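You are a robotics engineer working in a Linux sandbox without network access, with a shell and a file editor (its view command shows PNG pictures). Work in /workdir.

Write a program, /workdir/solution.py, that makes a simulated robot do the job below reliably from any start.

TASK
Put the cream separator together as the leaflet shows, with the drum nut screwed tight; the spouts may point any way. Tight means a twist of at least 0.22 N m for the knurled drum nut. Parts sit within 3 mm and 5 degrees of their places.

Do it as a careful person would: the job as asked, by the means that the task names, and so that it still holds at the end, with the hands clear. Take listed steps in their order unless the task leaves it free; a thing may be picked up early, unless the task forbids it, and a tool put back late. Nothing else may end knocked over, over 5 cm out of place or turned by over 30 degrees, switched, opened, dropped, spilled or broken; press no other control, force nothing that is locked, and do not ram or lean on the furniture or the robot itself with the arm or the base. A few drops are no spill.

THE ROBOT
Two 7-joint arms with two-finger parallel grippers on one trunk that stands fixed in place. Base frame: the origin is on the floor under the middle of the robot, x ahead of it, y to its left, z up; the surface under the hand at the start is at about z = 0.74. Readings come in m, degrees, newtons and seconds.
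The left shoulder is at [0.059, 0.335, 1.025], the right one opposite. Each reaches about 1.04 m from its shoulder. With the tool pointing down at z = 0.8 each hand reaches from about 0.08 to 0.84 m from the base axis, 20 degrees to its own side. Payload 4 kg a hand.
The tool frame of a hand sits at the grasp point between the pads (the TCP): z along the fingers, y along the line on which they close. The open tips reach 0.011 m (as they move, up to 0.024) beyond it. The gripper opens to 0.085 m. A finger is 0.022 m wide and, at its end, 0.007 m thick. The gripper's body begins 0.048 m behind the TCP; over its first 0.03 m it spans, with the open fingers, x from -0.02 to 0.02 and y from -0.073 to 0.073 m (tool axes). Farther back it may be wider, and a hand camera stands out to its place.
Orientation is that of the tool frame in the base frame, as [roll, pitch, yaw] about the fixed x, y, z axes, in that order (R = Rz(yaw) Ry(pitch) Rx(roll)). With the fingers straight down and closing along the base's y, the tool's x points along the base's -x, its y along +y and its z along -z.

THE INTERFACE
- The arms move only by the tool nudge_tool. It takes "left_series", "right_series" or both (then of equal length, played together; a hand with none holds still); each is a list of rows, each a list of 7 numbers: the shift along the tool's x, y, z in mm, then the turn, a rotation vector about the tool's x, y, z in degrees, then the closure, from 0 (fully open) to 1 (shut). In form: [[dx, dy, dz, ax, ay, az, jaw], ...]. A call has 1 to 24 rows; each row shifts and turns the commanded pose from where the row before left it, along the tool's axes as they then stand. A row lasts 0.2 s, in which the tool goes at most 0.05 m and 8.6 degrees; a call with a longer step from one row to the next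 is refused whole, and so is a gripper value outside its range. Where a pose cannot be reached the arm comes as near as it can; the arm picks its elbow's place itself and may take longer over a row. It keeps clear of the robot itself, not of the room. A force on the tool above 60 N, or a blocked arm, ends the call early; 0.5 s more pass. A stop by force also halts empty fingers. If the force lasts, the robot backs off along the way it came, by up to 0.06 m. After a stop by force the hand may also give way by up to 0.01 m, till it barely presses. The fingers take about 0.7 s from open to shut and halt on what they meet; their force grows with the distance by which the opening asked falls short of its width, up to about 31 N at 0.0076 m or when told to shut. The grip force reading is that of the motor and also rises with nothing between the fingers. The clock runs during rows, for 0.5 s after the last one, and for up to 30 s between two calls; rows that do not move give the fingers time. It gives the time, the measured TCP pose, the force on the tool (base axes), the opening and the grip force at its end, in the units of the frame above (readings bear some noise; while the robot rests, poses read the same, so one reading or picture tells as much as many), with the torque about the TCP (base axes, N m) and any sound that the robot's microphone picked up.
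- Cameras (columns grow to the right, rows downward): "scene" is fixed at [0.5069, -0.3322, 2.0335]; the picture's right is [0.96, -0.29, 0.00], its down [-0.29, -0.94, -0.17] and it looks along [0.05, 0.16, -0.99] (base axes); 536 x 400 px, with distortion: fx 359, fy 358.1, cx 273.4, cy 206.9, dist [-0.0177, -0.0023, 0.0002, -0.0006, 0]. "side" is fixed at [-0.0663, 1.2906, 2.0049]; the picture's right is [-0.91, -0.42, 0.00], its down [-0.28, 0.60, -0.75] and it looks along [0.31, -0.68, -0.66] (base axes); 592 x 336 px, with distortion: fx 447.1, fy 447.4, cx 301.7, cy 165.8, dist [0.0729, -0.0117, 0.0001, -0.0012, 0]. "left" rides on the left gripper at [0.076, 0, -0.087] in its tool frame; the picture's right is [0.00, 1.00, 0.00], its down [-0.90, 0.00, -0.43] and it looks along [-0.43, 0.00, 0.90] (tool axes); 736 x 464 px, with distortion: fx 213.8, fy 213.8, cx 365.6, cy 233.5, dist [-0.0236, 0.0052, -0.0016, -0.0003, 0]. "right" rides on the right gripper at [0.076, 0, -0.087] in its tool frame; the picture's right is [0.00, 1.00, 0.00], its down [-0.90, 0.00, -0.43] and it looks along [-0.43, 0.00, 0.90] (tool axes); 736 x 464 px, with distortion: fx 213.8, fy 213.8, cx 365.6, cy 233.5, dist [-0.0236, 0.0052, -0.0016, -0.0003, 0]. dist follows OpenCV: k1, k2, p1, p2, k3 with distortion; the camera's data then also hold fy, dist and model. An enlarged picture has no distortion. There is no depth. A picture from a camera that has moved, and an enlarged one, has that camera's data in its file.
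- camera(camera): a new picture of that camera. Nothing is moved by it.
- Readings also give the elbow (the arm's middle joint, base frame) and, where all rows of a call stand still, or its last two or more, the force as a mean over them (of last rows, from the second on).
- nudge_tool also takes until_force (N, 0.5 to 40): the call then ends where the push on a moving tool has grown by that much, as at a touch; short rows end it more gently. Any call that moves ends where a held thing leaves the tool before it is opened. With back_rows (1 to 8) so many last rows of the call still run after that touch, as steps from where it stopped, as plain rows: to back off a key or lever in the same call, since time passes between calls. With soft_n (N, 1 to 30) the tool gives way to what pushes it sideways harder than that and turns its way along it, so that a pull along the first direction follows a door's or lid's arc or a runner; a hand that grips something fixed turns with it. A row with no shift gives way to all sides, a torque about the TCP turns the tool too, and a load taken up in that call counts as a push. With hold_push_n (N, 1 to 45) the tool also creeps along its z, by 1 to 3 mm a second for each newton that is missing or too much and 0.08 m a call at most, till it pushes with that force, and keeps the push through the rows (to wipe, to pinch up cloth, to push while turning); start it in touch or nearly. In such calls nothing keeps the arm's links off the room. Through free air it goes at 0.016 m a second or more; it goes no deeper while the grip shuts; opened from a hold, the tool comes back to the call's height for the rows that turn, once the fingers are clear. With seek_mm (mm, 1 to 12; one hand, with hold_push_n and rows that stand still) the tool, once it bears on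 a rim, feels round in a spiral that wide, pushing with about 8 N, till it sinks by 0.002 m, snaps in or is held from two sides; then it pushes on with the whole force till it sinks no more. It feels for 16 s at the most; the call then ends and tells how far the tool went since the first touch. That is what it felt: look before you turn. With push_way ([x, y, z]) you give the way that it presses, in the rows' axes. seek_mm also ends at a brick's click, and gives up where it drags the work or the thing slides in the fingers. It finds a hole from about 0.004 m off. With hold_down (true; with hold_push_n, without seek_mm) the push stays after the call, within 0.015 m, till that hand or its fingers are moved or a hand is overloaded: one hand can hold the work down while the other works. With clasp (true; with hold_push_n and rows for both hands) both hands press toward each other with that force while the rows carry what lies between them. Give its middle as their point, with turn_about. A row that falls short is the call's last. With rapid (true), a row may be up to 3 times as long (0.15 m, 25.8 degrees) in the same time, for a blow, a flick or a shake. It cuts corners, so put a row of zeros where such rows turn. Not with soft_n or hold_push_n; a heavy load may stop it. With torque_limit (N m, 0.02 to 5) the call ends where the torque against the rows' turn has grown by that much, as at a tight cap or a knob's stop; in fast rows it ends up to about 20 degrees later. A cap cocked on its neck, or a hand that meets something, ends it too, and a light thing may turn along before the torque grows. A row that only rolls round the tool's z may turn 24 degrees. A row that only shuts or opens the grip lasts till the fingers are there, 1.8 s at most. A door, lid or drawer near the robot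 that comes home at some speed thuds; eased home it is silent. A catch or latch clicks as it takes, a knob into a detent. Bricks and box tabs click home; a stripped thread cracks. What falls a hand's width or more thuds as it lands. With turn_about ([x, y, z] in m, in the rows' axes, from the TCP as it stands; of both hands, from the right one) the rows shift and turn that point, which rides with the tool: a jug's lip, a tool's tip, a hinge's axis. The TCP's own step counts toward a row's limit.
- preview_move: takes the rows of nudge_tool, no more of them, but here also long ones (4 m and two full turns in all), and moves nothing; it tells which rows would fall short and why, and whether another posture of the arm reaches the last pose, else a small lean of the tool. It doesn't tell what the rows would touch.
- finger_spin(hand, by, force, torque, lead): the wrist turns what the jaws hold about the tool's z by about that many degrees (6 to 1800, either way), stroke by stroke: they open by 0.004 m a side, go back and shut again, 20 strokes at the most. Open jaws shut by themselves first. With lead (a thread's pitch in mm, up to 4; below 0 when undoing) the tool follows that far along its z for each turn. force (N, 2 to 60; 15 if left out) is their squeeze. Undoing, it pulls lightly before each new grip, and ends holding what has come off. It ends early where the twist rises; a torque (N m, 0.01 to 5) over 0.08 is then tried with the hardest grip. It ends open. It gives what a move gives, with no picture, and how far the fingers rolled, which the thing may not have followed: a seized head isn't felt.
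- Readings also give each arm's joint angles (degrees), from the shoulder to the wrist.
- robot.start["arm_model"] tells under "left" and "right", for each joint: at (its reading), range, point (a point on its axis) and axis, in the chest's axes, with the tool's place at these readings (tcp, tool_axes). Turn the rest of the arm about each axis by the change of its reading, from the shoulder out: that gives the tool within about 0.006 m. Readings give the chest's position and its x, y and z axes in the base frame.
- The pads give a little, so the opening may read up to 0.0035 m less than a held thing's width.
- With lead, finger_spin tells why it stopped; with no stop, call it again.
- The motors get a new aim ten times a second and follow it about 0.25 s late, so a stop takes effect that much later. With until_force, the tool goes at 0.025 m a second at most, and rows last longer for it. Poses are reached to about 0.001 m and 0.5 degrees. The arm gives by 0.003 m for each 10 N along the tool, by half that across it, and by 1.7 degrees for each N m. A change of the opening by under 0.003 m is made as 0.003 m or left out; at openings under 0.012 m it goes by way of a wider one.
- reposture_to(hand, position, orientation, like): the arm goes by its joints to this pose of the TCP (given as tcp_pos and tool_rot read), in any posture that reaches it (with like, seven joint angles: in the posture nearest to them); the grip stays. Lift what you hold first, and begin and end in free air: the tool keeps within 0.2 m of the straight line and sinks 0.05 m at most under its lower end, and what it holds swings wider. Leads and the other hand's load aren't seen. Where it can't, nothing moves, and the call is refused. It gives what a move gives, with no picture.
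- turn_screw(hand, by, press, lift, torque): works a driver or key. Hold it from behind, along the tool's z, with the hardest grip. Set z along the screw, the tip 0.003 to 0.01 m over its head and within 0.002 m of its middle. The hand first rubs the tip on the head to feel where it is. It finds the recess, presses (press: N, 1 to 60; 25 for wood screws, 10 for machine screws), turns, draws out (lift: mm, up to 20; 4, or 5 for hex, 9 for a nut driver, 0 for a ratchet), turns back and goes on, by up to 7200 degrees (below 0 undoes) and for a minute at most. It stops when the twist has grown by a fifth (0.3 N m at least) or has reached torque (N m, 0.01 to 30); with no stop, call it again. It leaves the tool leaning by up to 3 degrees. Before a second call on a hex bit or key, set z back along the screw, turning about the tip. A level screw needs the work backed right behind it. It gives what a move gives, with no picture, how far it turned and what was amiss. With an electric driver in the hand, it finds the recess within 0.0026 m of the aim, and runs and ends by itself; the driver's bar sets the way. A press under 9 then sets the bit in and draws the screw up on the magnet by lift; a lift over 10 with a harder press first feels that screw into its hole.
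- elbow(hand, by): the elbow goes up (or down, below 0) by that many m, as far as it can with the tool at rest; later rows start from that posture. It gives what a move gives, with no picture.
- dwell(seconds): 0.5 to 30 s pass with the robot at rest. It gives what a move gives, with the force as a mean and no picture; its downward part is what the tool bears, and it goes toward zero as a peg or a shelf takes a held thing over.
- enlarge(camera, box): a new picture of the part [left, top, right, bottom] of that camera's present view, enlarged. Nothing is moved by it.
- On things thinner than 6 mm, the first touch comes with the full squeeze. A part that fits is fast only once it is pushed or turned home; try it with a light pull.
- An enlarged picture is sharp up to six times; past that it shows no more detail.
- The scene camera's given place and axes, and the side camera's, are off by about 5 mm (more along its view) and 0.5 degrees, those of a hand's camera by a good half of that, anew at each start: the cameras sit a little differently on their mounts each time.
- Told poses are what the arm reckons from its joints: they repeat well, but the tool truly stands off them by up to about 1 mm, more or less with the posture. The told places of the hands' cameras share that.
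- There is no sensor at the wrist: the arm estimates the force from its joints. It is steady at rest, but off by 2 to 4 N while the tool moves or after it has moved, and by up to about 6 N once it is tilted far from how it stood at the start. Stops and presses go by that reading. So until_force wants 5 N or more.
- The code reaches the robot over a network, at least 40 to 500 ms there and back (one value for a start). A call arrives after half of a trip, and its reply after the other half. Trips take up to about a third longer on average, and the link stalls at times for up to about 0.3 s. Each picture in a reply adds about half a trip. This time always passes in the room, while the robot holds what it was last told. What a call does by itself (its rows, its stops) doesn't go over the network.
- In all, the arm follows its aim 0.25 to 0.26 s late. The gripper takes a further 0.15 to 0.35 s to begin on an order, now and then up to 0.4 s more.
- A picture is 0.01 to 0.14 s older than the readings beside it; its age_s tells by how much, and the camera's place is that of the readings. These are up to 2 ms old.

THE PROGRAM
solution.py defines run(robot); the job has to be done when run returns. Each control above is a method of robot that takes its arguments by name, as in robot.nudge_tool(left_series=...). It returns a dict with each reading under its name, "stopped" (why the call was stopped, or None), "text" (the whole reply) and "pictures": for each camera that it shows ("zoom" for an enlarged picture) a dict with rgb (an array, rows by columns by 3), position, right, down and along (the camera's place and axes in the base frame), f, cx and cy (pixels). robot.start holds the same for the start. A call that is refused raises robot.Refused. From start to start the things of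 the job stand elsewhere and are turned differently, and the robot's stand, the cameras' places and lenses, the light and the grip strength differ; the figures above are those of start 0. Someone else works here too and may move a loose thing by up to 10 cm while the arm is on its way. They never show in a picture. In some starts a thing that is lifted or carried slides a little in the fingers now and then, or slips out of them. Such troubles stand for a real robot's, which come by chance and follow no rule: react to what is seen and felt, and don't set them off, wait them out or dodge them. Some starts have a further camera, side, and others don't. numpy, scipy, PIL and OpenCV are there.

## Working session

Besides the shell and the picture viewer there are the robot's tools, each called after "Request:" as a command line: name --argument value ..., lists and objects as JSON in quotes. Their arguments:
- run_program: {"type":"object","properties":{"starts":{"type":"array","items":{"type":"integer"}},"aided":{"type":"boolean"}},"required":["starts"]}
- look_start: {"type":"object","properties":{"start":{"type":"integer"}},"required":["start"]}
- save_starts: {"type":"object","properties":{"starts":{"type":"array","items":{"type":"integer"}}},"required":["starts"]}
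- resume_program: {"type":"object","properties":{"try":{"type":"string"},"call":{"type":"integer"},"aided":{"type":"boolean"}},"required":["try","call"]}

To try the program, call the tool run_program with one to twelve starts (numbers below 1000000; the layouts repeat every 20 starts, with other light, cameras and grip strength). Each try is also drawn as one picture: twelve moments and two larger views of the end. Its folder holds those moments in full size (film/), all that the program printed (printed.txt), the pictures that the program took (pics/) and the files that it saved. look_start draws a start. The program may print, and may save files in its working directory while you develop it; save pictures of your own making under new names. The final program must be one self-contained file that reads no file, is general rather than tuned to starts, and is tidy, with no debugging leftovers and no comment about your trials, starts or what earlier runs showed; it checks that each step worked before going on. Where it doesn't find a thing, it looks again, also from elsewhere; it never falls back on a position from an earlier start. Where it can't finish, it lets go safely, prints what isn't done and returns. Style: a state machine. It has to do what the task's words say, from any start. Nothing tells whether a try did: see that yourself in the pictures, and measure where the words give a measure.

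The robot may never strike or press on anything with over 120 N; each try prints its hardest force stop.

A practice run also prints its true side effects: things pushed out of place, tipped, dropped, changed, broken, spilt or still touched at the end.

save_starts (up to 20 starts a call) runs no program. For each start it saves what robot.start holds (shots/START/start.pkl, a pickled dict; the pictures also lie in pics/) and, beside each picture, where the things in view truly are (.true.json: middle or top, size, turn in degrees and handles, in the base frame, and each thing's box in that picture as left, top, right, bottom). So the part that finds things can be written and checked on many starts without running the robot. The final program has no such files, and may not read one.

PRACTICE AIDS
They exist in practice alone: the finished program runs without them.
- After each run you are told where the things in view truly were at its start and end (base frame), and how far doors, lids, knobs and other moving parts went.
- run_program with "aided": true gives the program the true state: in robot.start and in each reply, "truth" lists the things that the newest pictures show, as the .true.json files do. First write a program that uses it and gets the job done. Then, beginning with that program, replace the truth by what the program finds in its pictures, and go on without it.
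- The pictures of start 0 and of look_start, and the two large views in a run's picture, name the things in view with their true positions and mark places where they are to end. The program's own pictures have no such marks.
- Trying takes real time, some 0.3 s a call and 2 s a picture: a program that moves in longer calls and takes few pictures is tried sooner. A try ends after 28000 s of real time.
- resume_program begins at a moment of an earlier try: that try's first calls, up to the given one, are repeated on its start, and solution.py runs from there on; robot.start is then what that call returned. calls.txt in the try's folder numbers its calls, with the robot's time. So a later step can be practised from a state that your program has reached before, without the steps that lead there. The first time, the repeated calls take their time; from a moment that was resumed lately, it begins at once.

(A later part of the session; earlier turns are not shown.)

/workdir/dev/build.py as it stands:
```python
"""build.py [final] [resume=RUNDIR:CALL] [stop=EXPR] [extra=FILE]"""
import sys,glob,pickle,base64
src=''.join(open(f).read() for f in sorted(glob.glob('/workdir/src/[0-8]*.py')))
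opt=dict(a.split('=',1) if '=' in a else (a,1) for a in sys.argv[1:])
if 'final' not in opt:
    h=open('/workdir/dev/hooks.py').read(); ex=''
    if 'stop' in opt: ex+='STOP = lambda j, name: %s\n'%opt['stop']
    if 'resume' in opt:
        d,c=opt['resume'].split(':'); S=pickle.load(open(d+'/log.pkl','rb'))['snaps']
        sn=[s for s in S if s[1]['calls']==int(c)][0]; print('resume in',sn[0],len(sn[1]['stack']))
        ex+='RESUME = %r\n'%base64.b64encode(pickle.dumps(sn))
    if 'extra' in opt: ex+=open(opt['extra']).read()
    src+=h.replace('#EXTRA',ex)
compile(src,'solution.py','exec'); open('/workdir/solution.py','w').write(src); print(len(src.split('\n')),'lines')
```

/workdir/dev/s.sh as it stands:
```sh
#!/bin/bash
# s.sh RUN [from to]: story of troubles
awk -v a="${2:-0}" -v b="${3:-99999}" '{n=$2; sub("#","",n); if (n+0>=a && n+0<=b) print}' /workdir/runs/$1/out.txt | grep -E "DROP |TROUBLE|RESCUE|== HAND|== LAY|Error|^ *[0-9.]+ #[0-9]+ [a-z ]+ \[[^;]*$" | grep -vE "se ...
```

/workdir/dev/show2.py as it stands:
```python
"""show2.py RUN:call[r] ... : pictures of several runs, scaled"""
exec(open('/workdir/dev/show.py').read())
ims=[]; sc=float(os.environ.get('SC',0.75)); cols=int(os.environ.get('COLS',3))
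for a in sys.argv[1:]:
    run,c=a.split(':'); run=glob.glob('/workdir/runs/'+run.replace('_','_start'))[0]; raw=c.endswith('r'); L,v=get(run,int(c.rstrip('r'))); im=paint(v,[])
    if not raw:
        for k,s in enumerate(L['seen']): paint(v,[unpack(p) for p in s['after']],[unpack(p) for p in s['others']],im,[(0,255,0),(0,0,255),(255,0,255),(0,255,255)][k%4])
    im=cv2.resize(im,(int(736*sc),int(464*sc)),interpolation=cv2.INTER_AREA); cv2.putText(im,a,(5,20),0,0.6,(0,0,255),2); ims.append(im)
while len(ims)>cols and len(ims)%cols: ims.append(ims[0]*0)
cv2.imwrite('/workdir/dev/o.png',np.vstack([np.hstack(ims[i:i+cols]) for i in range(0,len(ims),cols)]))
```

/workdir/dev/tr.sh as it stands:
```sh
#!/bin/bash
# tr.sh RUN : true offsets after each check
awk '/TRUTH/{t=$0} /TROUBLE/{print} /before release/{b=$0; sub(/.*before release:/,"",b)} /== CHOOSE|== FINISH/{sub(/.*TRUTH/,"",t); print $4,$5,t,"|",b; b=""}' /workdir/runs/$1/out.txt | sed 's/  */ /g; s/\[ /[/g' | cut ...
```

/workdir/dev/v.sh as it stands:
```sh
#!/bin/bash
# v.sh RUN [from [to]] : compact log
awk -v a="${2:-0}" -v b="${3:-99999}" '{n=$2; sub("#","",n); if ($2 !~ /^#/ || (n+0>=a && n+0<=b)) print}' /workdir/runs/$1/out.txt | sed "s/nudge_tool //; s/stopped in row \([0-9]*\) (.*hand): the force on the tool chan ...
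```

```bash
cd /workdir; bash dev/s.sh 050_start151 | cut -c1-190 | head -12; grep -E "== TAKE 1[89]" runs/050_start151/out.txt | cut -c1-200; awk '/== SURVEY/{p=1} p&&/missing/{getline; print; exit}' runs/050_start151/out.txt | tr ';' '\n' | grep -v disc | tr '\n' ';'; grep -h "== SEARCH" -A40 runs/050_start151/out.txt | grep -E "tap \[" | head -5; python3 - <<'E'
import cv2,glob
f=sorted(glob.glob('/workdir/runs/050_start151/film/*'))
print(f[-4:])
E
SC=0.7 COLS=2 python3 dev/show2.py 050_151:474r 050_151:476r
```

```text
#423 == TAKE 18 tap at [732 -153 752] tilt 93 right cost 3 lean -12 take -96 w8 h46 RESCUE spot [718 -335 752]
#434 == LAY 18 right cost 3 spot [718 -335 752] 
#435 TROUBLE 1 the right arm did not get where it was sent: stopped in row 13 (right hand): the held thing lef
#440 tap [869 -280 753] t93
#468 TROUBLE 1 the left arm did not get where it was sent: stopped in row 11 (left hand): the held thing left 
#476 tap [716 -83 753] t93
#476 TROUBLE 2 no hand can bring the tap to its place
#479 tap [716 -84 753] t93
#479 TROUBLE 3 no hand can bring the tap to its place
#481 tap [715 -84 753] t93
#481 TROUBLE 4 no hand can bring the tap to its place
#484 tap [715 -85 753] t93
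 817.3 #423 == TAKE 18 tap at [ 732.1  -153.16  752.92] tilt 93 right cost 3.95 lean -12 take -96 w8 h46 RESCUE spot [ 718.35 -335.63  752.92]
 854.2 #440 == TAKE 18 bowl at [ 772.14 -497.89  740.  ] tilt 0 right cost 0.10 lean 0 take 35 w5 h89 put 35
 880.6 #457 == TAKE 19 tap at [ 869.27 -280.17  752.92] tilt 93 left cost 3.02 lean 50 take -62 w42 h112 put 90
  60.0 #25 motor base [572 -91 740]; cream spout [ 596 -295  740]; skim spout [ 422 -399  740]; float chamber [ 584 -449  740]; parting cone [553 181 763]; drum base [381  53 740]; bowl [ 772 -498  740]; drum hood [ 387 -195  740]; drum nut [ 332 -275  740]; distributor [424 -55 740]; float [728   7 740]; tap [ 732 -153  753] t93; stand [640  51 740]; leaflet [799 149 740] t30; 854.2 #440 tap [ 869 -280  753] t93
 933.6 #476 tap [716 -83 753] t93
 943.6 #479 tap [716 -84 753] t93
 946.6 #481 tap [715 -84 753] t93
 958.1 #484 tap [715 -85 753] t93
['/workdir/runs/050_start151/film/08_574s.png', '/workdir/runs/050_start151/film/09_794s.png', '/workdir/runs/050_start151/film/10_886s.png', '/workdir/runs/050_start151/film/11_1032s.png']Traceback (most recent call last):
  File "/workdir/dev/show2.py", line 5, in <module>
    run,c=a.split(':'); run=glob.glob('/workdir/runs/'+run.replace('_','_start'))[0]; raw=c.endswith('r'); L,v=get(run,int(c.rstrip('r'))); im=paint(v,[])
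                                                                                                               ~~~^^^^^^^^^^^^^^^^^^^^^^^^
  File "<string>", line 19, in get
IndexError: list index out of range
```

```bash
cd /workdir; python3 - <<'E'
import cv2
a=cv2.imread('/workdir/runs/050_start151/film/11_1032s.png'); print(a.shape)
b=cv2.imread('/workdir/runs/050_start151/film.png'); print(b.shape)
h=b.shape[0]; cv2.imwrite('/workdir/dev/o.png',b[int(h*0.58):])
E
bash dev/v.sh 050_start151 455 478 | cut -c1-140
```

```text
(400, 640, 3)
(1000, 1280, 3)
 879.6 #455 . r n=1 p=[519. -10. 1056.8] f=[0. 1.1 -1.7] w=14.7 j=[35 36 -6 54 9 91 -5] 
 879.6 #455 == CHECK 18 
 880.6 #456 . r n=2 p=[519.1 -10.5 1090.9] f=[0.3 -1.7 -3.4] w=14.7 j=[35 37 -6 47 9 98 -4] 
 880.6 #457 see float 18 sup 0.00 n 0 [0. 0. 0. 0. 0. 0.]
 880.6 #457 see bowl 1 sup 0.88 n 133 [-0.23 -0.8 0.58 0.55 0.02 0.]
 880.6 #457 == CHOOSE 19 
 880.6 #457 == TAKE 19 tap at [869.27 -280.17 752.92] tilt 93 left cost 3.02 lean 50 take -62 w42 h112 put 90
 886.3 #458 . r n=18 p=[329.1 -500.9 1129.8] f=[-0.2 0.3 -1.8] w=14.7 j=[-10 0 23 91 0 89 3] 
 892.8 #459 . l n=24 p=[762.6 53.6 932.] f=[-0.3 -0.2 -0.5] w=59.5 j=[19 49 18 69 -63 49 50] 
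 896.3 #460 . l n=14 p=[812.4 -172.8 825.] f=[0.2 1. 0.] w=59.5 j=[28 76 13 33 -63 42 72] 
 896.3 #461 see tap 1 sup 0.84 n 127 [0.09 -1.79 -0.1 0. 0. 0.2]
 900.2 #462 . l n=6 U8 p=[813.6 -174.5 763.8] f=[-1.6 1. 2.1] w=59.5 j=[27 82 10 30 -64 39 75] 
 900.2 #463 see tap 1 sup 0.83 n 125 [-0.18 0.17 0.87 0. 0. 0.04]
 901.3 #464 . l n=1 p=[812.5 -175.3 765.6] f=[-0.9 0.4 0.3] w=59.5 j=[27 82 10 31 -64 39 75] 
 903.0 #465 . l n=1 p=[812.6 -175.1 765.] f=[-1. -0.9 0.3] w=44.0 j=[27 82 10 31 -64 39 76] 
 903.0 #465 == LIFT 19 
 904.6 #466 . l n=4 p=[812.6 -174.8 776.9] f=[1.2 0.6 -2.1] w=44.0 j=[27 81 10 32 -64 40 75] 
 904.6 #466 == CARRY 19 
 910.6 #467 . l n=24 p=[826.9 -59.7 1077.4] f=[1.8 0.6 1.7] w=44.0 j=[17 52 10 54 -82 47 -19] 
 913.4 #468 . l n=22 p=[690.2 -83.2 1116.9] f=[-0.2 1.2 0.4] w=22.7 j=[22 41 13 61 -69 62 -66] stopped in row 11 (left hand): the held thing
 913.4 #468 == RECOVER 19 
 913.4 #468 TROUBLE 1 the left arm did not get where it was sent: stopped in row 11 (left hand): the held thing left the tool; the commanded
 913.4 #469 see tap 1 sup 0.15 n 20 [12.62 0.68 7.92 1.67 5.27 -2.48]
 913.4 #469 see tap 1 sup 0.20 n 21 [22.8 -0.46 10.18 2.86 8.77 0.61]
 913.4 #469 see tap 1 sup 0.19 n 6 [-4.41 0. 3.83 4.16 -84.4 3.01]
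 915.4 #470 . l n=1 p=[690.4 -82.9 1117.2] f=[-0.9 1.2 1.5] w=52.0 j=[22 41 12 62 -69 62 -65] 
 916.9 #471 . l n=4 p=[690.2 -83. 1147.1] f=[1.4 0.1 -2.9] w=52.0 j=[22 40 13 58 -67 65 -70] 
 916.9 #471 == SEARCH 19 
 922.1 #472 . l n=22 p=[601.7 -105.4 1024.8] f=[0. 1.2 0.1] w=52.0 j=[50 48 23 39 -11 81 -25] 
 929.0 #474 . l n=24 p=[330.8 499.8 1127.8] f=[2. -1.8 -0.8] w=52.0 j=[16 0 48 92 0 89 3] 
 933.6 #475 . r n=19 p=[688.5 -255. 946.4] f=[1.6 2.4 0.8] w=14.7 j=[-2 45 -4 60 -12 70 73] 
 933.6 #476 missing [] cpu 1.1
 933.6 #476 tap [716 -83 753] t93
 933.6 #476 == CHOOSE 19 
 933.6 #476 == RECOVER 19 
 933.6 #476 TROUBLE 2 no hand can bring the tap to its place
 933.6 #476 == SEARCH 19 
 940.4 #477 . r n=24 p=[455.4 -278.5 1032.6] f=[0.2 -2.4 -3.3] w=14.7 j=[25 19 4 90 18 81 26] 
 943.6 #478 . r n=12 p=[624.2 -76.5 1050.8] f=[2.1 0.4 0.5] w=14.7 j=[25 47 4 34 -3 100 7] 
```

View /workdir/dev/o.png

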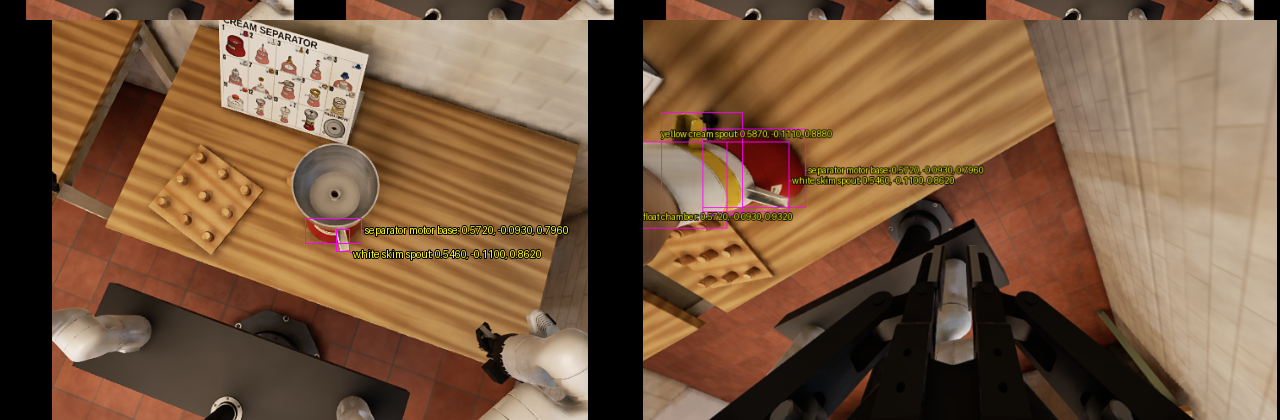

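```bash
cd /workdir; awk '/== CHOOSE 14/{p=1} p' runs/050_start140/out.txt | grep -E " see |== TAKE|== CHECK|TROUBLE" | sed -E 's/ +/ /g; s/^ ?[0-9.]+ //' | cut -c1-130; bash dev/v.sh 050_start146 355 366 | cut -c1-130; bash dev/v.sh 050_start148 350 366 | cut -c1-150
```

```text
#389 == TAKE 14 skim spout at [ 419.85 -509.94 740. ] tilt 0 right cost 1.82 lean 0 take -23 w5 h29 put 70
#393 see skim spout 1 sup 0.96 n 225 [-3.26 -3.31 0.51 0. 0. 0. ]
#395 see skim spout 1 sup 0.95 n 202 [ 0.17 -0.19 0.26 0. 0. 0. ]
#400 see skim spout 1 sup 0.85 n 182 [ 0.63 -1.69 0.51 0.64 -0.34 -0.7 ]
#400 see drum nut 14 sup 0.67 n 124 [ 0.08 -0.66 -0.34 0. 0. 0. ]
#402 see skim spout 1 sup 0.90 n 149 [-0.02 0.01 0.47 -0.07 0.24 0.02]
#402 see drum nut 14 sup 0.59 n 75 [ 0.11 -0.96 -0.13 0. 0. 0. ]
#404 == CHECK 14 
#406 see drum nut 14 sup 0.66 n 101 [-0.41 0.62 -0.18 0. 0. 0. ]
#406 see skim spout 1 sup 0.85 n 165 [1.08 0.1 0.68 0.05 0. 0. ]
#406 == TAKE 15 cream spout at [ 618.94 -296.02 740. ] tilt 0 right cost 0.08 lean 0 take 17 w5 h28 put 0
#409 see cream spout 1 sup 0.94 n 159 [ 0.5 -4.55 0.07 0. 0. 0. ]
#411 see cream spout 1 sup 0.93 n 143 [ 0.01 -0.02 0.33 0. 0. 0. ]
#416 see cream spout 1 sup 0.81 n 110 [-1.29 -0.31 0.68 -0.23 -0.38 -1.37]
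#416 see skim spout 15 sup 0.71 n 82 [-0.38 -0. 0.48 0. 0. 0. ]
#418 see cream spout 1 sup 0.88 n 113 [ 0.09 0.3 -0.21 -0.04 0.14 0.05]
#418 see skim spout 15 sup 0.70 n 96 [-0.21 1.32 0.19 0. 0. 0. ]
#420 == CHECK 15 
#422 see skim spout 15 sup 0.72 n 113 [ 0.07 0.33 -0.01 0. 0. 0. ]
#422 see cream spout 1 sup 0.87 n 135 [ 0.99 -0.26 0.33 -0.22 0.51 0. ]
#422 == TAKE 16 float chamber at [ 612.41 -482.17 740. ] tilt 0 right cost 0.04 lean 0 take 0 w5 h61 put 0
#425 see float chamber 1 sup 0.87 n 170 [0.53 0.53 0.32 0. 0. 0. ]
#427 see float chamber 1 sup 0.88 n 161 [0.06 0.33 0.54 0. 0. 0. ]
#433 see float chamber 1 sup 0.86 n 145 [-0.15 -0.57 -0.25 -0.33 -0.22 -0.15]
#433 see cream spout 16 sup 0.64 n 56 [-0.2 0.08 -0.13 0. 0. 0. ]
#435 see float chamber 1 sup 0.85 n 145 [ 0. 0.02 -0.07 -0.05 -0.05 0. ]
#435 see cream spout 16 sup 0.59 n 34 [ 0.32 0.01 -0.14 0. 0. 0. ]
#437 == CHECK 16 
#439 see cream spout 16 sup 0.74 n 45 [-0.93 0.09 0.1 0. 0. 0. ]
#439 see float chamber 1 sup 0.87 n 169 [ 0.76 -0.01 0.35 -0.21 0.05 0. ]
#439 == TAKE 17 float at [730.51 -47.69 740. ] tilt 0 right cost 0.20 lean 10 take 25 w52 h14 put 25
#442 see float 1 sup 0.93 n 65 [-0.1 -0.56 1.32 0. 0. 0. ]
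#444 see float 1 sup 0.86 n 61 [0.02 0.12 1.89 0. 0. 0. ]
#450 see float 1 sup 0.84 n 46 [ 1.18 0.97 -3.2 -0.17 0.9 -0.03]
#450 see float chamber 17 sup 0.81 n 126 [-0.19 -0.42 0.03 0. 0. 0. ]
#452 see float 1 sup 0.98 n 51 [ 0.41 -0.01 -0.54 0.2 0.42 0.03]
#452 see float chamber 17 sup 0.80 n 86 [ 0.23 -0.03 0.11 0. 0. 0. ]
#454 == CHECK 17 
#456 see float chamber 17 sup 0.81 n 122 [-0.28 0.18 0.01 0. 0. 0. ]
#456 see float 1 sup 0.93 n 67 [-0.22 -0.53 1.43 0.49 -0.89 0. ]
#456 == TAKE 18 bowl at [ 876.85 -485.6 740. ] tilt 0 right cost 0.66 lean 30 take -15 w5 h89 put 5
#459 see bowl 1 sup 0.91 n 134 [-0.5 0.58 0.36 0. 0. 0. ]
#461 see bowl 1 sup 0.92 n 88 [ 0.2 -0.22 0.22 0. 0. 0. ]
#468 see bowl 1 sup 0.81 n 105 [-0.35 0.82 0.69 -4.38 2.15 -2.69]
#469 see float 18 sup 0.83 n 48 [-0. 0.47 0.07 0. 0. 0. ]
#472 see bowl 1 sup 0.84 n 108 [-0.12 -0.08 0.28 0.01 -0.04 0.1 ]
#474 see bowl 1 sup 0.83 n 107 [-0.04 -0.11 0.1 -0.02 -0.05 0.06]
#476 == CHECK 18 
#478 see float 18 sup 0.00 n 0 [0. 0. 0. 0. 0. 0.]
#478 see bowl 1 sup 0.86 n 126 [ 1.4 -0.12 0.18 0.05 0.11 0. ]
#478 == TAKE 19 tap at [802.56 134.01 752.92] tilt 93 left cost 2.12 lean 45 take -55 w42 h112 put -170
#483 see tap 1 sup 0.79 n 114 [ 1.27 -1.05 -0.11 0. 0. 0.2 ]
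#485 see tap 1 sup 0.78 n 112 [ 0.15 -0.34 -0.34 0. 0. -0.01]
#491 see tap 1 sup 0.83 n 109 [ 0.56 -0.69 -0.15 -0.17 0.09 0.81]
#491 see bowl 19 sup 0.77 n 120 [ 2.42 -4.57 -0.62 0. 0. 0. ]
#493 see tap 1 sup 0.81 n 106 [-1.16 0.04 -0.75 0.02 0.92 -0.04]
#493 see bowl 19 sup 0.77 n 121 [ 0.13 -0.31 -0.46 0. 0. 0. ]
#495 == CHECK 19 
#497 see bowl 19 sup 0.81 n 113 [-0.01 0.3 -0.39 0. 0. 0. ]
#497 see tap 1 sup 0.79 n 107 [-1.23 -0.03 -0.32 0.18 -1.23 0. ]
 816.5 #355 . r n=4 U8 p=[564.4 -487.5 810.8] f=[1.2 -2.8 2.] w=18.7 j=[-13 39 5 99 -1 32 -13] 
 816.5 #356 see float chamber 1 sup 0.94 n 169 [-0.02 -0.05 0.43 0. 0. 0.]
 818.7 #357 . r n=1 p=[564.2 -487.4 810.4] f=[1.4 -2.6 1.8] w=3.7 j=[-13 39 5 99 -1 32 -13] 
 818.7 #357 == LIFT 16 
 820.4 #358 . r n=4 p=[563.5 -487.4 822.2] f=[1.2 -4.2 -2.5] w=3.7 j=[-13 38 5 99 -1 33 -13] 
 820.4 #358 == CARRY 16 
 825.7 #359 . r n=22 p=[684.9 -68.6 1014.2] f=[2. -2.3 -1.4] w=3.7 j=[21 48 -7 41 6 82 -5] 
 825.7 #359 == FIT 16 
 825.7 #360 see float chamber 1 sup 0.91 n 150 [0.71 -0.61 -0.4 -1.26 0.05 -0.94]
 825.7 #360 see cream spout 16 sup 0.48 n 22 [-0.44 0.06 0.04 0. 0. 0.]
 825.7 #360 == RECOVER 16 
 825.7 #360 TROUBLE 1 the separator is not where it was
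 825.7 #361 see float chamber 1 sup 0.92 n 154 [0.06 -0.03 -0.19 0.13 0.03 -0.01]
 828.8 #362 . r n=4 p=[684.8 -68.1 1044.4] f=[1.9 -2.5 -0.1] w=3.7 j=[21 48 -7 34 6 88 -4] 
 828.8 #362 == SEARCH 16 
 833.7 #363 . r n=19 p=[331.2 -499.5 1131.1] f=[2.4 -2.2 -1.5] w=3.7 j=[-18 0 14 91 0 89 2] 
 838.8 #364 . l n=21 p=[588.9 -71.3 1084.5] f=[-0.4 0.1 -0.5] w=85.3 j=[38 41 -2 41 5 84 -14] 
 838.8 #365 missing [] cpu 0.4
 838.8 #365 tap [612 96 753] t93
 838.8 #365 == LIFT 16 
 841.2 #366 . r n=4 p=[331.3 -499.4 1143.3] f=[1. -2.3 -1.4] w=3.7 j=[-18 0 14 88 0 91 2] 
 841.2 #366 == CARRY 16 
 660.2 #350 . r n=9 p=[231.6 -536.9 922.6] f=[-0.1 1.7 1.3] w=12.8 j=[-35 5 17 128 -2 48 74] 
 660.2 #351 missing [] cpu 6.3
 660.2 #351 skim spout [304 -512 740]
 660.2 #351 == CHOOSE 14 
 660.2 #351 == TAKE 14 skim spout at [304.33 -511.7 739.91] tilt 0 right cost 2.08 lean -10 take -68 w5 h29 put 55
 666.8 #352 . r n=14 p=[364. -490.6 814.4] f=[-1.7 2.7 1.4] w=12.8 j=[-15 32 25 117 -26 45 -10] 
 666.8 #353 see skim spout 1 sup 0.98 n 255 [-0.47 0.37 0.05 0. 0. 0.]
 669.0 #354 . r n=4 U8 p=[363.1 -489.5 784.6] f=[-1. 1.1 1.3] w=12.8 j=[-17 36 22 118 -29 41 -8] 
 669.0 #355 see skim spout 1 sup 0.92 n 196 [-0.56 -0.32 0.15 0. 0. 0.]
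 670.5 #356 . r n=1 p=[363.2 -489.5 784.7] f=[-0.8 1.1 1.3] w=4.4 j=[-17 36 22 118 -29 40 -7] 
 670.5 #356 == LIFT 14 
 672.2 #357 . r n=4 p=[363.2 -490. 796.6] f=[-0.9 1.7 -0.1] w=0.0 j=[-16 35 24 118 -28 42 -9] stopped in row 4 (right hand): the held thing left the t
 672.2 #357 == RECOVER 14 
 672.2 #357 TROUBLE 2 the right hand was stopped as it rose: stopped in row 4 (right hand): the held thing left the tool; the commanded pose is now th
 672.2 #358 see skim spout 1 sup 0.97 n 221 [1.36 -0.74 11.99 0.16 -0.2 0.82]
 673.5 #359 . r n=1 p=[363.1 -490. 796.5] f=[-0.9 1.6 -0.1] w=12.8 j=[-16 35 24 118 -28 42 -9] 
 674.8 #360 . r n=4 p=[362.9 -490.3 826.6] f=[-1.7 1.7 0.5] w=12.8 j=[-15 31 26 116 -25 47 -11] 
 674.8 #360 == SEARCH 14 
 678.8 #361 . r n=16 p=[232.7 -537.7 1027.4] f=[-1. 0.4 1.] w=12.8 j=[-27 -4 22 114 2 70 68] 
 685.1 #363 . r n=12 p=[255.4 -450.3 923.1] f=[0.4 0. 1.4] w=12.8 j=[-23 0 9 133 0 48 -19] 
 685.1 #364 missing [] cpu 6.3
 685.1 #364 skim spout [304 -510 740]
 685.1 #364 == CHOOSE 14 
 685.1 #364 == TAKE 14 skim spout at [304.41 -510.22 739.68] tilt 0 right cost 2.11 lean -20 take 26 w5 h29 put -20
 692.7 #365 . r n=19 p=[282.9 -451.3 814.7] f=[0.1 1.4 1.6] w=12.8 j=[-16 29 -3 128 21 41 21] 
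 692.7 #366 see skim spout 1 sup 0.95 n 270 [0.35 0.51 0.96 0. 0. 0.]
```

```bash
cd /workdir; python3 dev/build.py resume=runs/050_start140:389 extra=dev/x_truth.py;  bash dev/v.sh 050_start140 478 492 | cut -c1-130
```

```text
resume in CHOOSE 14
2420 lines
 887.8 #478 see float 18 sup 0.00 n 0 [0. 0. 0. 0. 0. 0.]
 887.8 #478 see bowl 1 sup 0.86 n 126 [1.4 -0.12 0.18 0.05 0.11 0.]
 887.8 #478 == CHOOSE 19 
 887.8 #478 == TAKE 19 tap at [802.56 134.01 752.92] tilt 93 left cost 2.12 lean 45 take -55 w42 h112 put -170
 892.6 #479 . r n=14 p=[329.1 -500.4 1130.2] f=[-0.2 0.9 0.2] w=14.8 j=[-8 0 25 91 0 89 2] 
 895.7 #480 . reposture_to l n=0 {'like': [-31.273092580109278, 0.46555971504666616, 0.0, 90.69868542024128, 0.0, 88.8357548647120
 901.8 #481 . l n=24 p=[690.4 232.6 824.2] f=[-0.5 -1.5 0.8] w=59.9 j=[1 52 19 89 -78 57 116] 
 903.0 #482 . l n=2 p=[734.3 232.9 795.2] f=[-1.3 -2.3 0.7] w=59.9 j=[1 57 17 84 -83 52 124] 
 903.0 #483 see tap 1 sup 0.79 n 114 [1.27 -1.05 -0.11 0. 0. 0.2]
 905.4 #484 . l n=4 U8 p=[734.8 231.2 765.7] f=[0.7 -2.3 1.4] w=59.9 j=[0 60 15 84 -86 50 127] 
 905.4 #485 see tap 1 sup 0.78 n 112 [0.15 -0.34 -0.34 0. 0. -0.01]
 907.8 #486 . l n=1 p=[735. 231.1 766.] f=[1.1 -2.4 3.8] w=43.9 j=[0 60 15 84 -86 50 127] 
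 907.8 #486 == LIFT 19 
 909.3 #487 . l n=4 p=[734.1 230.7 777.3] f=[-0.1 -1.9 -1.2] w=43.9 j=[1 59 16 84 -85 51 126] 
 909.3 #487 == CARRY 19 
 914.8 #488 . l n=24 p=[386.7 99.9 866.] f=[-1.4 0.5 -1.9] w=43.9 j=[48 34 23 99 -17 63 124] 
 920.3 #489 . l n=24 p=[588. -105.5 1254.9] f=[0.6 -1. 0.] w=43.9 j=[61 29 29 46 1 68 116] 
 922.5 #490 . l n=8 p=[560.1 -126.8 1144.] f=[0.5 0.4 -0.5] w=43.9 j=[78 39 37 56 20 66 114] 
 922.5 #490 == FIT 19 
 922.5 #491 see tap 1 sup 0.83 n 109 [0.56 -0.69 -0.15 -0.17 0.09 0.81]
 922.5 #491 see bowl 19 sup 0.77 n 120 [2.42 -4.57 -0.62 0. 0. 0.]
 925.6 #492 . l n=6 U8 p=[564.4 -131.3 1109.1] f=[1.6 -0.1 1.7] w=43.9 j=[78 40 37 61 22 61 110] 
```

Request:
resume_program --try "050_start140" --call 389 --aided true

```text
start 140: the program ran to its end; ended at 991 s after 141 calls; force stops 0; side effects: none; picture: runs/051_start140/film.png
truly, at the start (base frame, m): separator motor base middle [0.581, -0.125, 0.796], turned -93.0 degrees; drum base middle [0.384, 0.034, 0.787], turned -67.0 degrees; brass distributor middle [0.514, 0.076, 0.768], turned 81.0 degrees; cone disc middle [0.375, 0.357, 0.771], turned -76.0 degrees; cone disc middle [0.396, 0.272, 0.771], turned -76.0 degrees; cone disc middle [0.417, 0.186, 0.771], turned -76.0 degrees; cone disc middle [0.461, 0.378, 0.771], turned -76.0 degrees; cone disc middle [0.481, 0.292, 0.771], turned -76.0 degrees; cone disc middle [0.502, 0.207, 0.771], turned -76.0 degrees; cone disc middle [0.546, 0.399, 0.771], turned -76.0 degrees; cone disc middle [0.567, 0.313, 0.771], turned -76.0 degrees; blue parting cone middle [0.588, 0.228, 0.776], turned -76.0 degrees; drum hood middle [0.37, -0.082, 0.774], turned -92.0 degrees; white skim spout middle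 [0.408, -0.544, 0.756], turned -18.0 degrees; yellow cream spout middle [0.643, -0.301, 0.756], turned 93.0 degrees; float chamber middle [0.613, -0.483, 0.774], turned -90.0 degrees
truly, at the end (base frame, m): separator motor base middle [0.581, -0.125, 0.796], turned -93.0 degrees; drum base middle [0.581, -0.125, 0.875], turned -97.0 degrees; brass distributor middle [0.581, -0.126, 0.869], turned 77.0 degrees; cone disc middle [0.58, -0.127, 0.875], turned -93.0 degrees; cone disc middle [0.581, -0.126, 0.864], turned -91.0 degrees; cone disc middle [0.581, -0.127, 0.856], turned -77.0 degrees; cone disc middle [0.581, -0.127, 0.871], turned -78.0 degrees; cone disc middle [0.581, -0.126, 0.86], turned -81.0 degrees; cone disc middle [0.581, -0.127, 0.852], turned -71.0 degrees; cone disc middle [0.58, -0.126, 0.879], turned -79.0 degrees; cone disc middle [0.58, -0.126, 0.867], turned -73.0 degrees; blue parting cone middle [0.581, -0.127, 0.888], turned -81.0 degrees; drum hood middle [0.581, -0.126, 0.875], turned -66.0 degrees; white skim spout middle [0.61, -0.134, 0.862], turned 76.0 degrees; yellow cream spout middle [0.604, -0.133, 0.888], turned 77.0 degrees; float chamber middle [0.581, -0.129, 0.932], turned -91.0 degrees
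stack 20 ['#473 the right  row 14 (right hand): the held thing left the tool; the comm']
```

```bash
cd /workdir; bash dev/tr.sh 051_start140; awk '/== TAKE 19/{p=1} p' runs/051_start140/out.txt | grep -E "TRUTH| see " | sed -E 's/ +/ /g; s/^ ?[0-9.]+ //' | cut -c1-190
```

```text
CHOOSE 14 | 
CHOOSE 15 skim(+0.5 -1.1 862) | motor est-true [-1.26 -0.78] | held-seat [-0.12 0.28 -0.52] tilt 0.1 hand dir [-0.94 0.34]
CHOOSE 16 skim(-0.5 -1.1 862) cream(-1.4 +0.2 888) | motor est-true [-2.21 1.63] | held-seat [0.49 0.42 -0.34] tilt 0.2 hand dir [0.03 -1. ]
CHOOSE 17 skim(-0.5 -1.1 862) cream(-1.4 +0.2 888) chamber(-2.0 +0.0 932) | motor est-true [-2.35 1.77] | held-seat [-0.25 0.25 -0.09] tilt 0.3 hand dir [0.01 -1. ]
CHOOSE 18 skim(-0.5 -1.1 862) cream(-1.4 +0.2 888) chamber(-2.0 +0.0 932) | motor est-true [-2.56 1.62] | held-seat [-0.18 0.78 3.41] tilt 0.3 hand dir [-0.86 -0.52]
 868.1 #473 TROUBLE 1 the right arm did not get where it was sent: stopped in row 14 (right hand): the held thing left the tool; the commanded pose is now the measured one
CHOOSE 18 skim(-0.5 -1.1 862) cream(-1.4 +0.2 888) chamber(-2.0 +0.0 932) | motor est-true [-2.56 1.55] | 
CHOOSE 19 skim(-0.5 -1.1 862) cream(-1.4 +0.2 888) chamber(-2.0 +0.0 932) | motor est-true [-2.67 1.69] | held-seat [-0.31 -0.52 0.74] tilt 0.3 hand dir [-0.06 -1. ]
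CHOOSE 20 skim(-0.6 -1.6 862) cream(+0.6 -2.8 888) chamber(+0.0 -4.0 932) | motor est-true [0.25 -2.76] | held-seat [-0.69 0.49 -0.09] tilt 0.1 hand dir [-0.99 -0.17]
FINISH 20 skim(-0.6 -1.6 862) cream(+0.6 -2.8 888) chamber(+0.0 -4.0 932) | motor est-true [0.25 -2.76] | 
#510 TRUTH skim(-0.5 -1.1 862) cream(-1.4 +0.2 888) chamber(-2.0 +0.0 932) | motor est-true [-2.67 1.69]
#510 see tap 1 sup 0.85 n 123 [ 1.46 -1.24 -0.22 0. 0. -0. ]
#512 TRUTH skim(-0.5 -1.1 862) cream(-1.4 +0.2 888) chamber(-2.0 +0.0 932) | motor est-true [-2.67 1.69]
#512 see tap 1 sup 0.83 n 119 [-0.08 -0.18 -0.45 0. 0. 0.05]
#518 TRUTH skim(-0.6 -1.6 862) cream(+0.6 -2.8 888) chamber(+0.0 -4.0 932) | motor est-true [-2.67 1.69]
#518 see tap 1 sup 0.87 n 115 [-1.45 -0.42 -0.18 -0.5 1.38 0.14]
#518 see bowl 19 sup 0.80 n 125 [ 2.81 -4.68 -0.53 0. 0. 0. ]
#520 TRUTH skim(-0.6 -1.6 862) cream(+0.6 -2.8 888) chamber(+0.0 -4.0 932) | motor est-true [ 0.14 -2.99]
#520 see tap 1 sup 0.83 n 109 [-0.44 0.09 0.37 -0.01 0.45 -0.04]
#520 see bowl 19 sup 0.78 n 127 [ 0.11 0.23 -0.5 0. 0. 0. ]
#522 TRUTH skim(-0.6 -1.6 862) cream(+0.6 -2.8 888) chamber(+0.0 -4.0 932) | motor est-true [ 0.25 -2.76]
#524 TRUTH skim(-0.6 -1.6 862) cream(+0.6 -2.8 888) chamber(+0.0 -4.0 932) | motor est-true [ 0.25 -2.76]
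#526 TRUTH skim(-0.6 -1.6 862) cream(+0.6 -2.8 888) chamber(+0.0 -4.0 932) | motor est-true [ 0.25 -2.76]
#526 see bowl 19 sup 0.84 n 113 [ 0.87 0.09 -0.4 0. 0. 0. ]
#526 see tap 1 sup 0.79 n 108 [-1.87 0.13 -0.24 0.18 -0.74 0. ]
```

```bash
cd /workdir && ls && ls src dev backup && wc -l src/*
```

```text
backup
dev
pics
runs
shots
solution.py
src
start0
backup:
src_a
src_b
src_c
src_d
src_e
src_f
src_g

dev:
V_blue.pkl
V_chamber.pkl
V_dbase.pkl
V_disc.pkl
V_dist.pkl
V_hood.pkl
V_motor.pkl
V_white.pkl
V_yellow.pkl
a.txt
alltruth.py
b.txt
build.py
c10l.npy
c10r.npy
cal1.py
cal2.py
cam.py
ed.py
env.py
hooks.py
lib0.py
m1.png
m2.png
meas.py
mont.py
o.png
o1.png
o2.png
rz.py
rz2.py
rz3.py
s.sh
show.py
show2.py
side.py
t1.py
t10.py
t11.py
t12.py
t13.py
t14.py
t15.py
t16.py
t17.py
t2.py
t20.py
t21.py
t22.py
t23.py
t3.py
t30.py
t31.py
t4.py
t40.py
t41.py
t42.py
t43.py
t44.py
t45.py
t46.py
t47.py
t48.py
t5.py
t6.py
t7.py
t8.py
t9.py
tr.sh
v.sh
x_drop.py
x_dropA.py
x_dropB.py
x_expand.py
x_flat.py
x_pinch.py
x_roll.py
x_screw.py
x_shed.py
x_truth.py
x_under.py

src:
10_geom.py
15_shapes.py
20_arm.py
30_vision.py
35_find.py
40_plan.py
50_job.py
    85 src/10_geom.py
   212 src/15_shapes.py
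   232 src/20_arm.py
   202 src/30_vision.py
   340 src/35_find.py
   417 src/40_plan.py
   794 src/50_job.py
  2282 total
```

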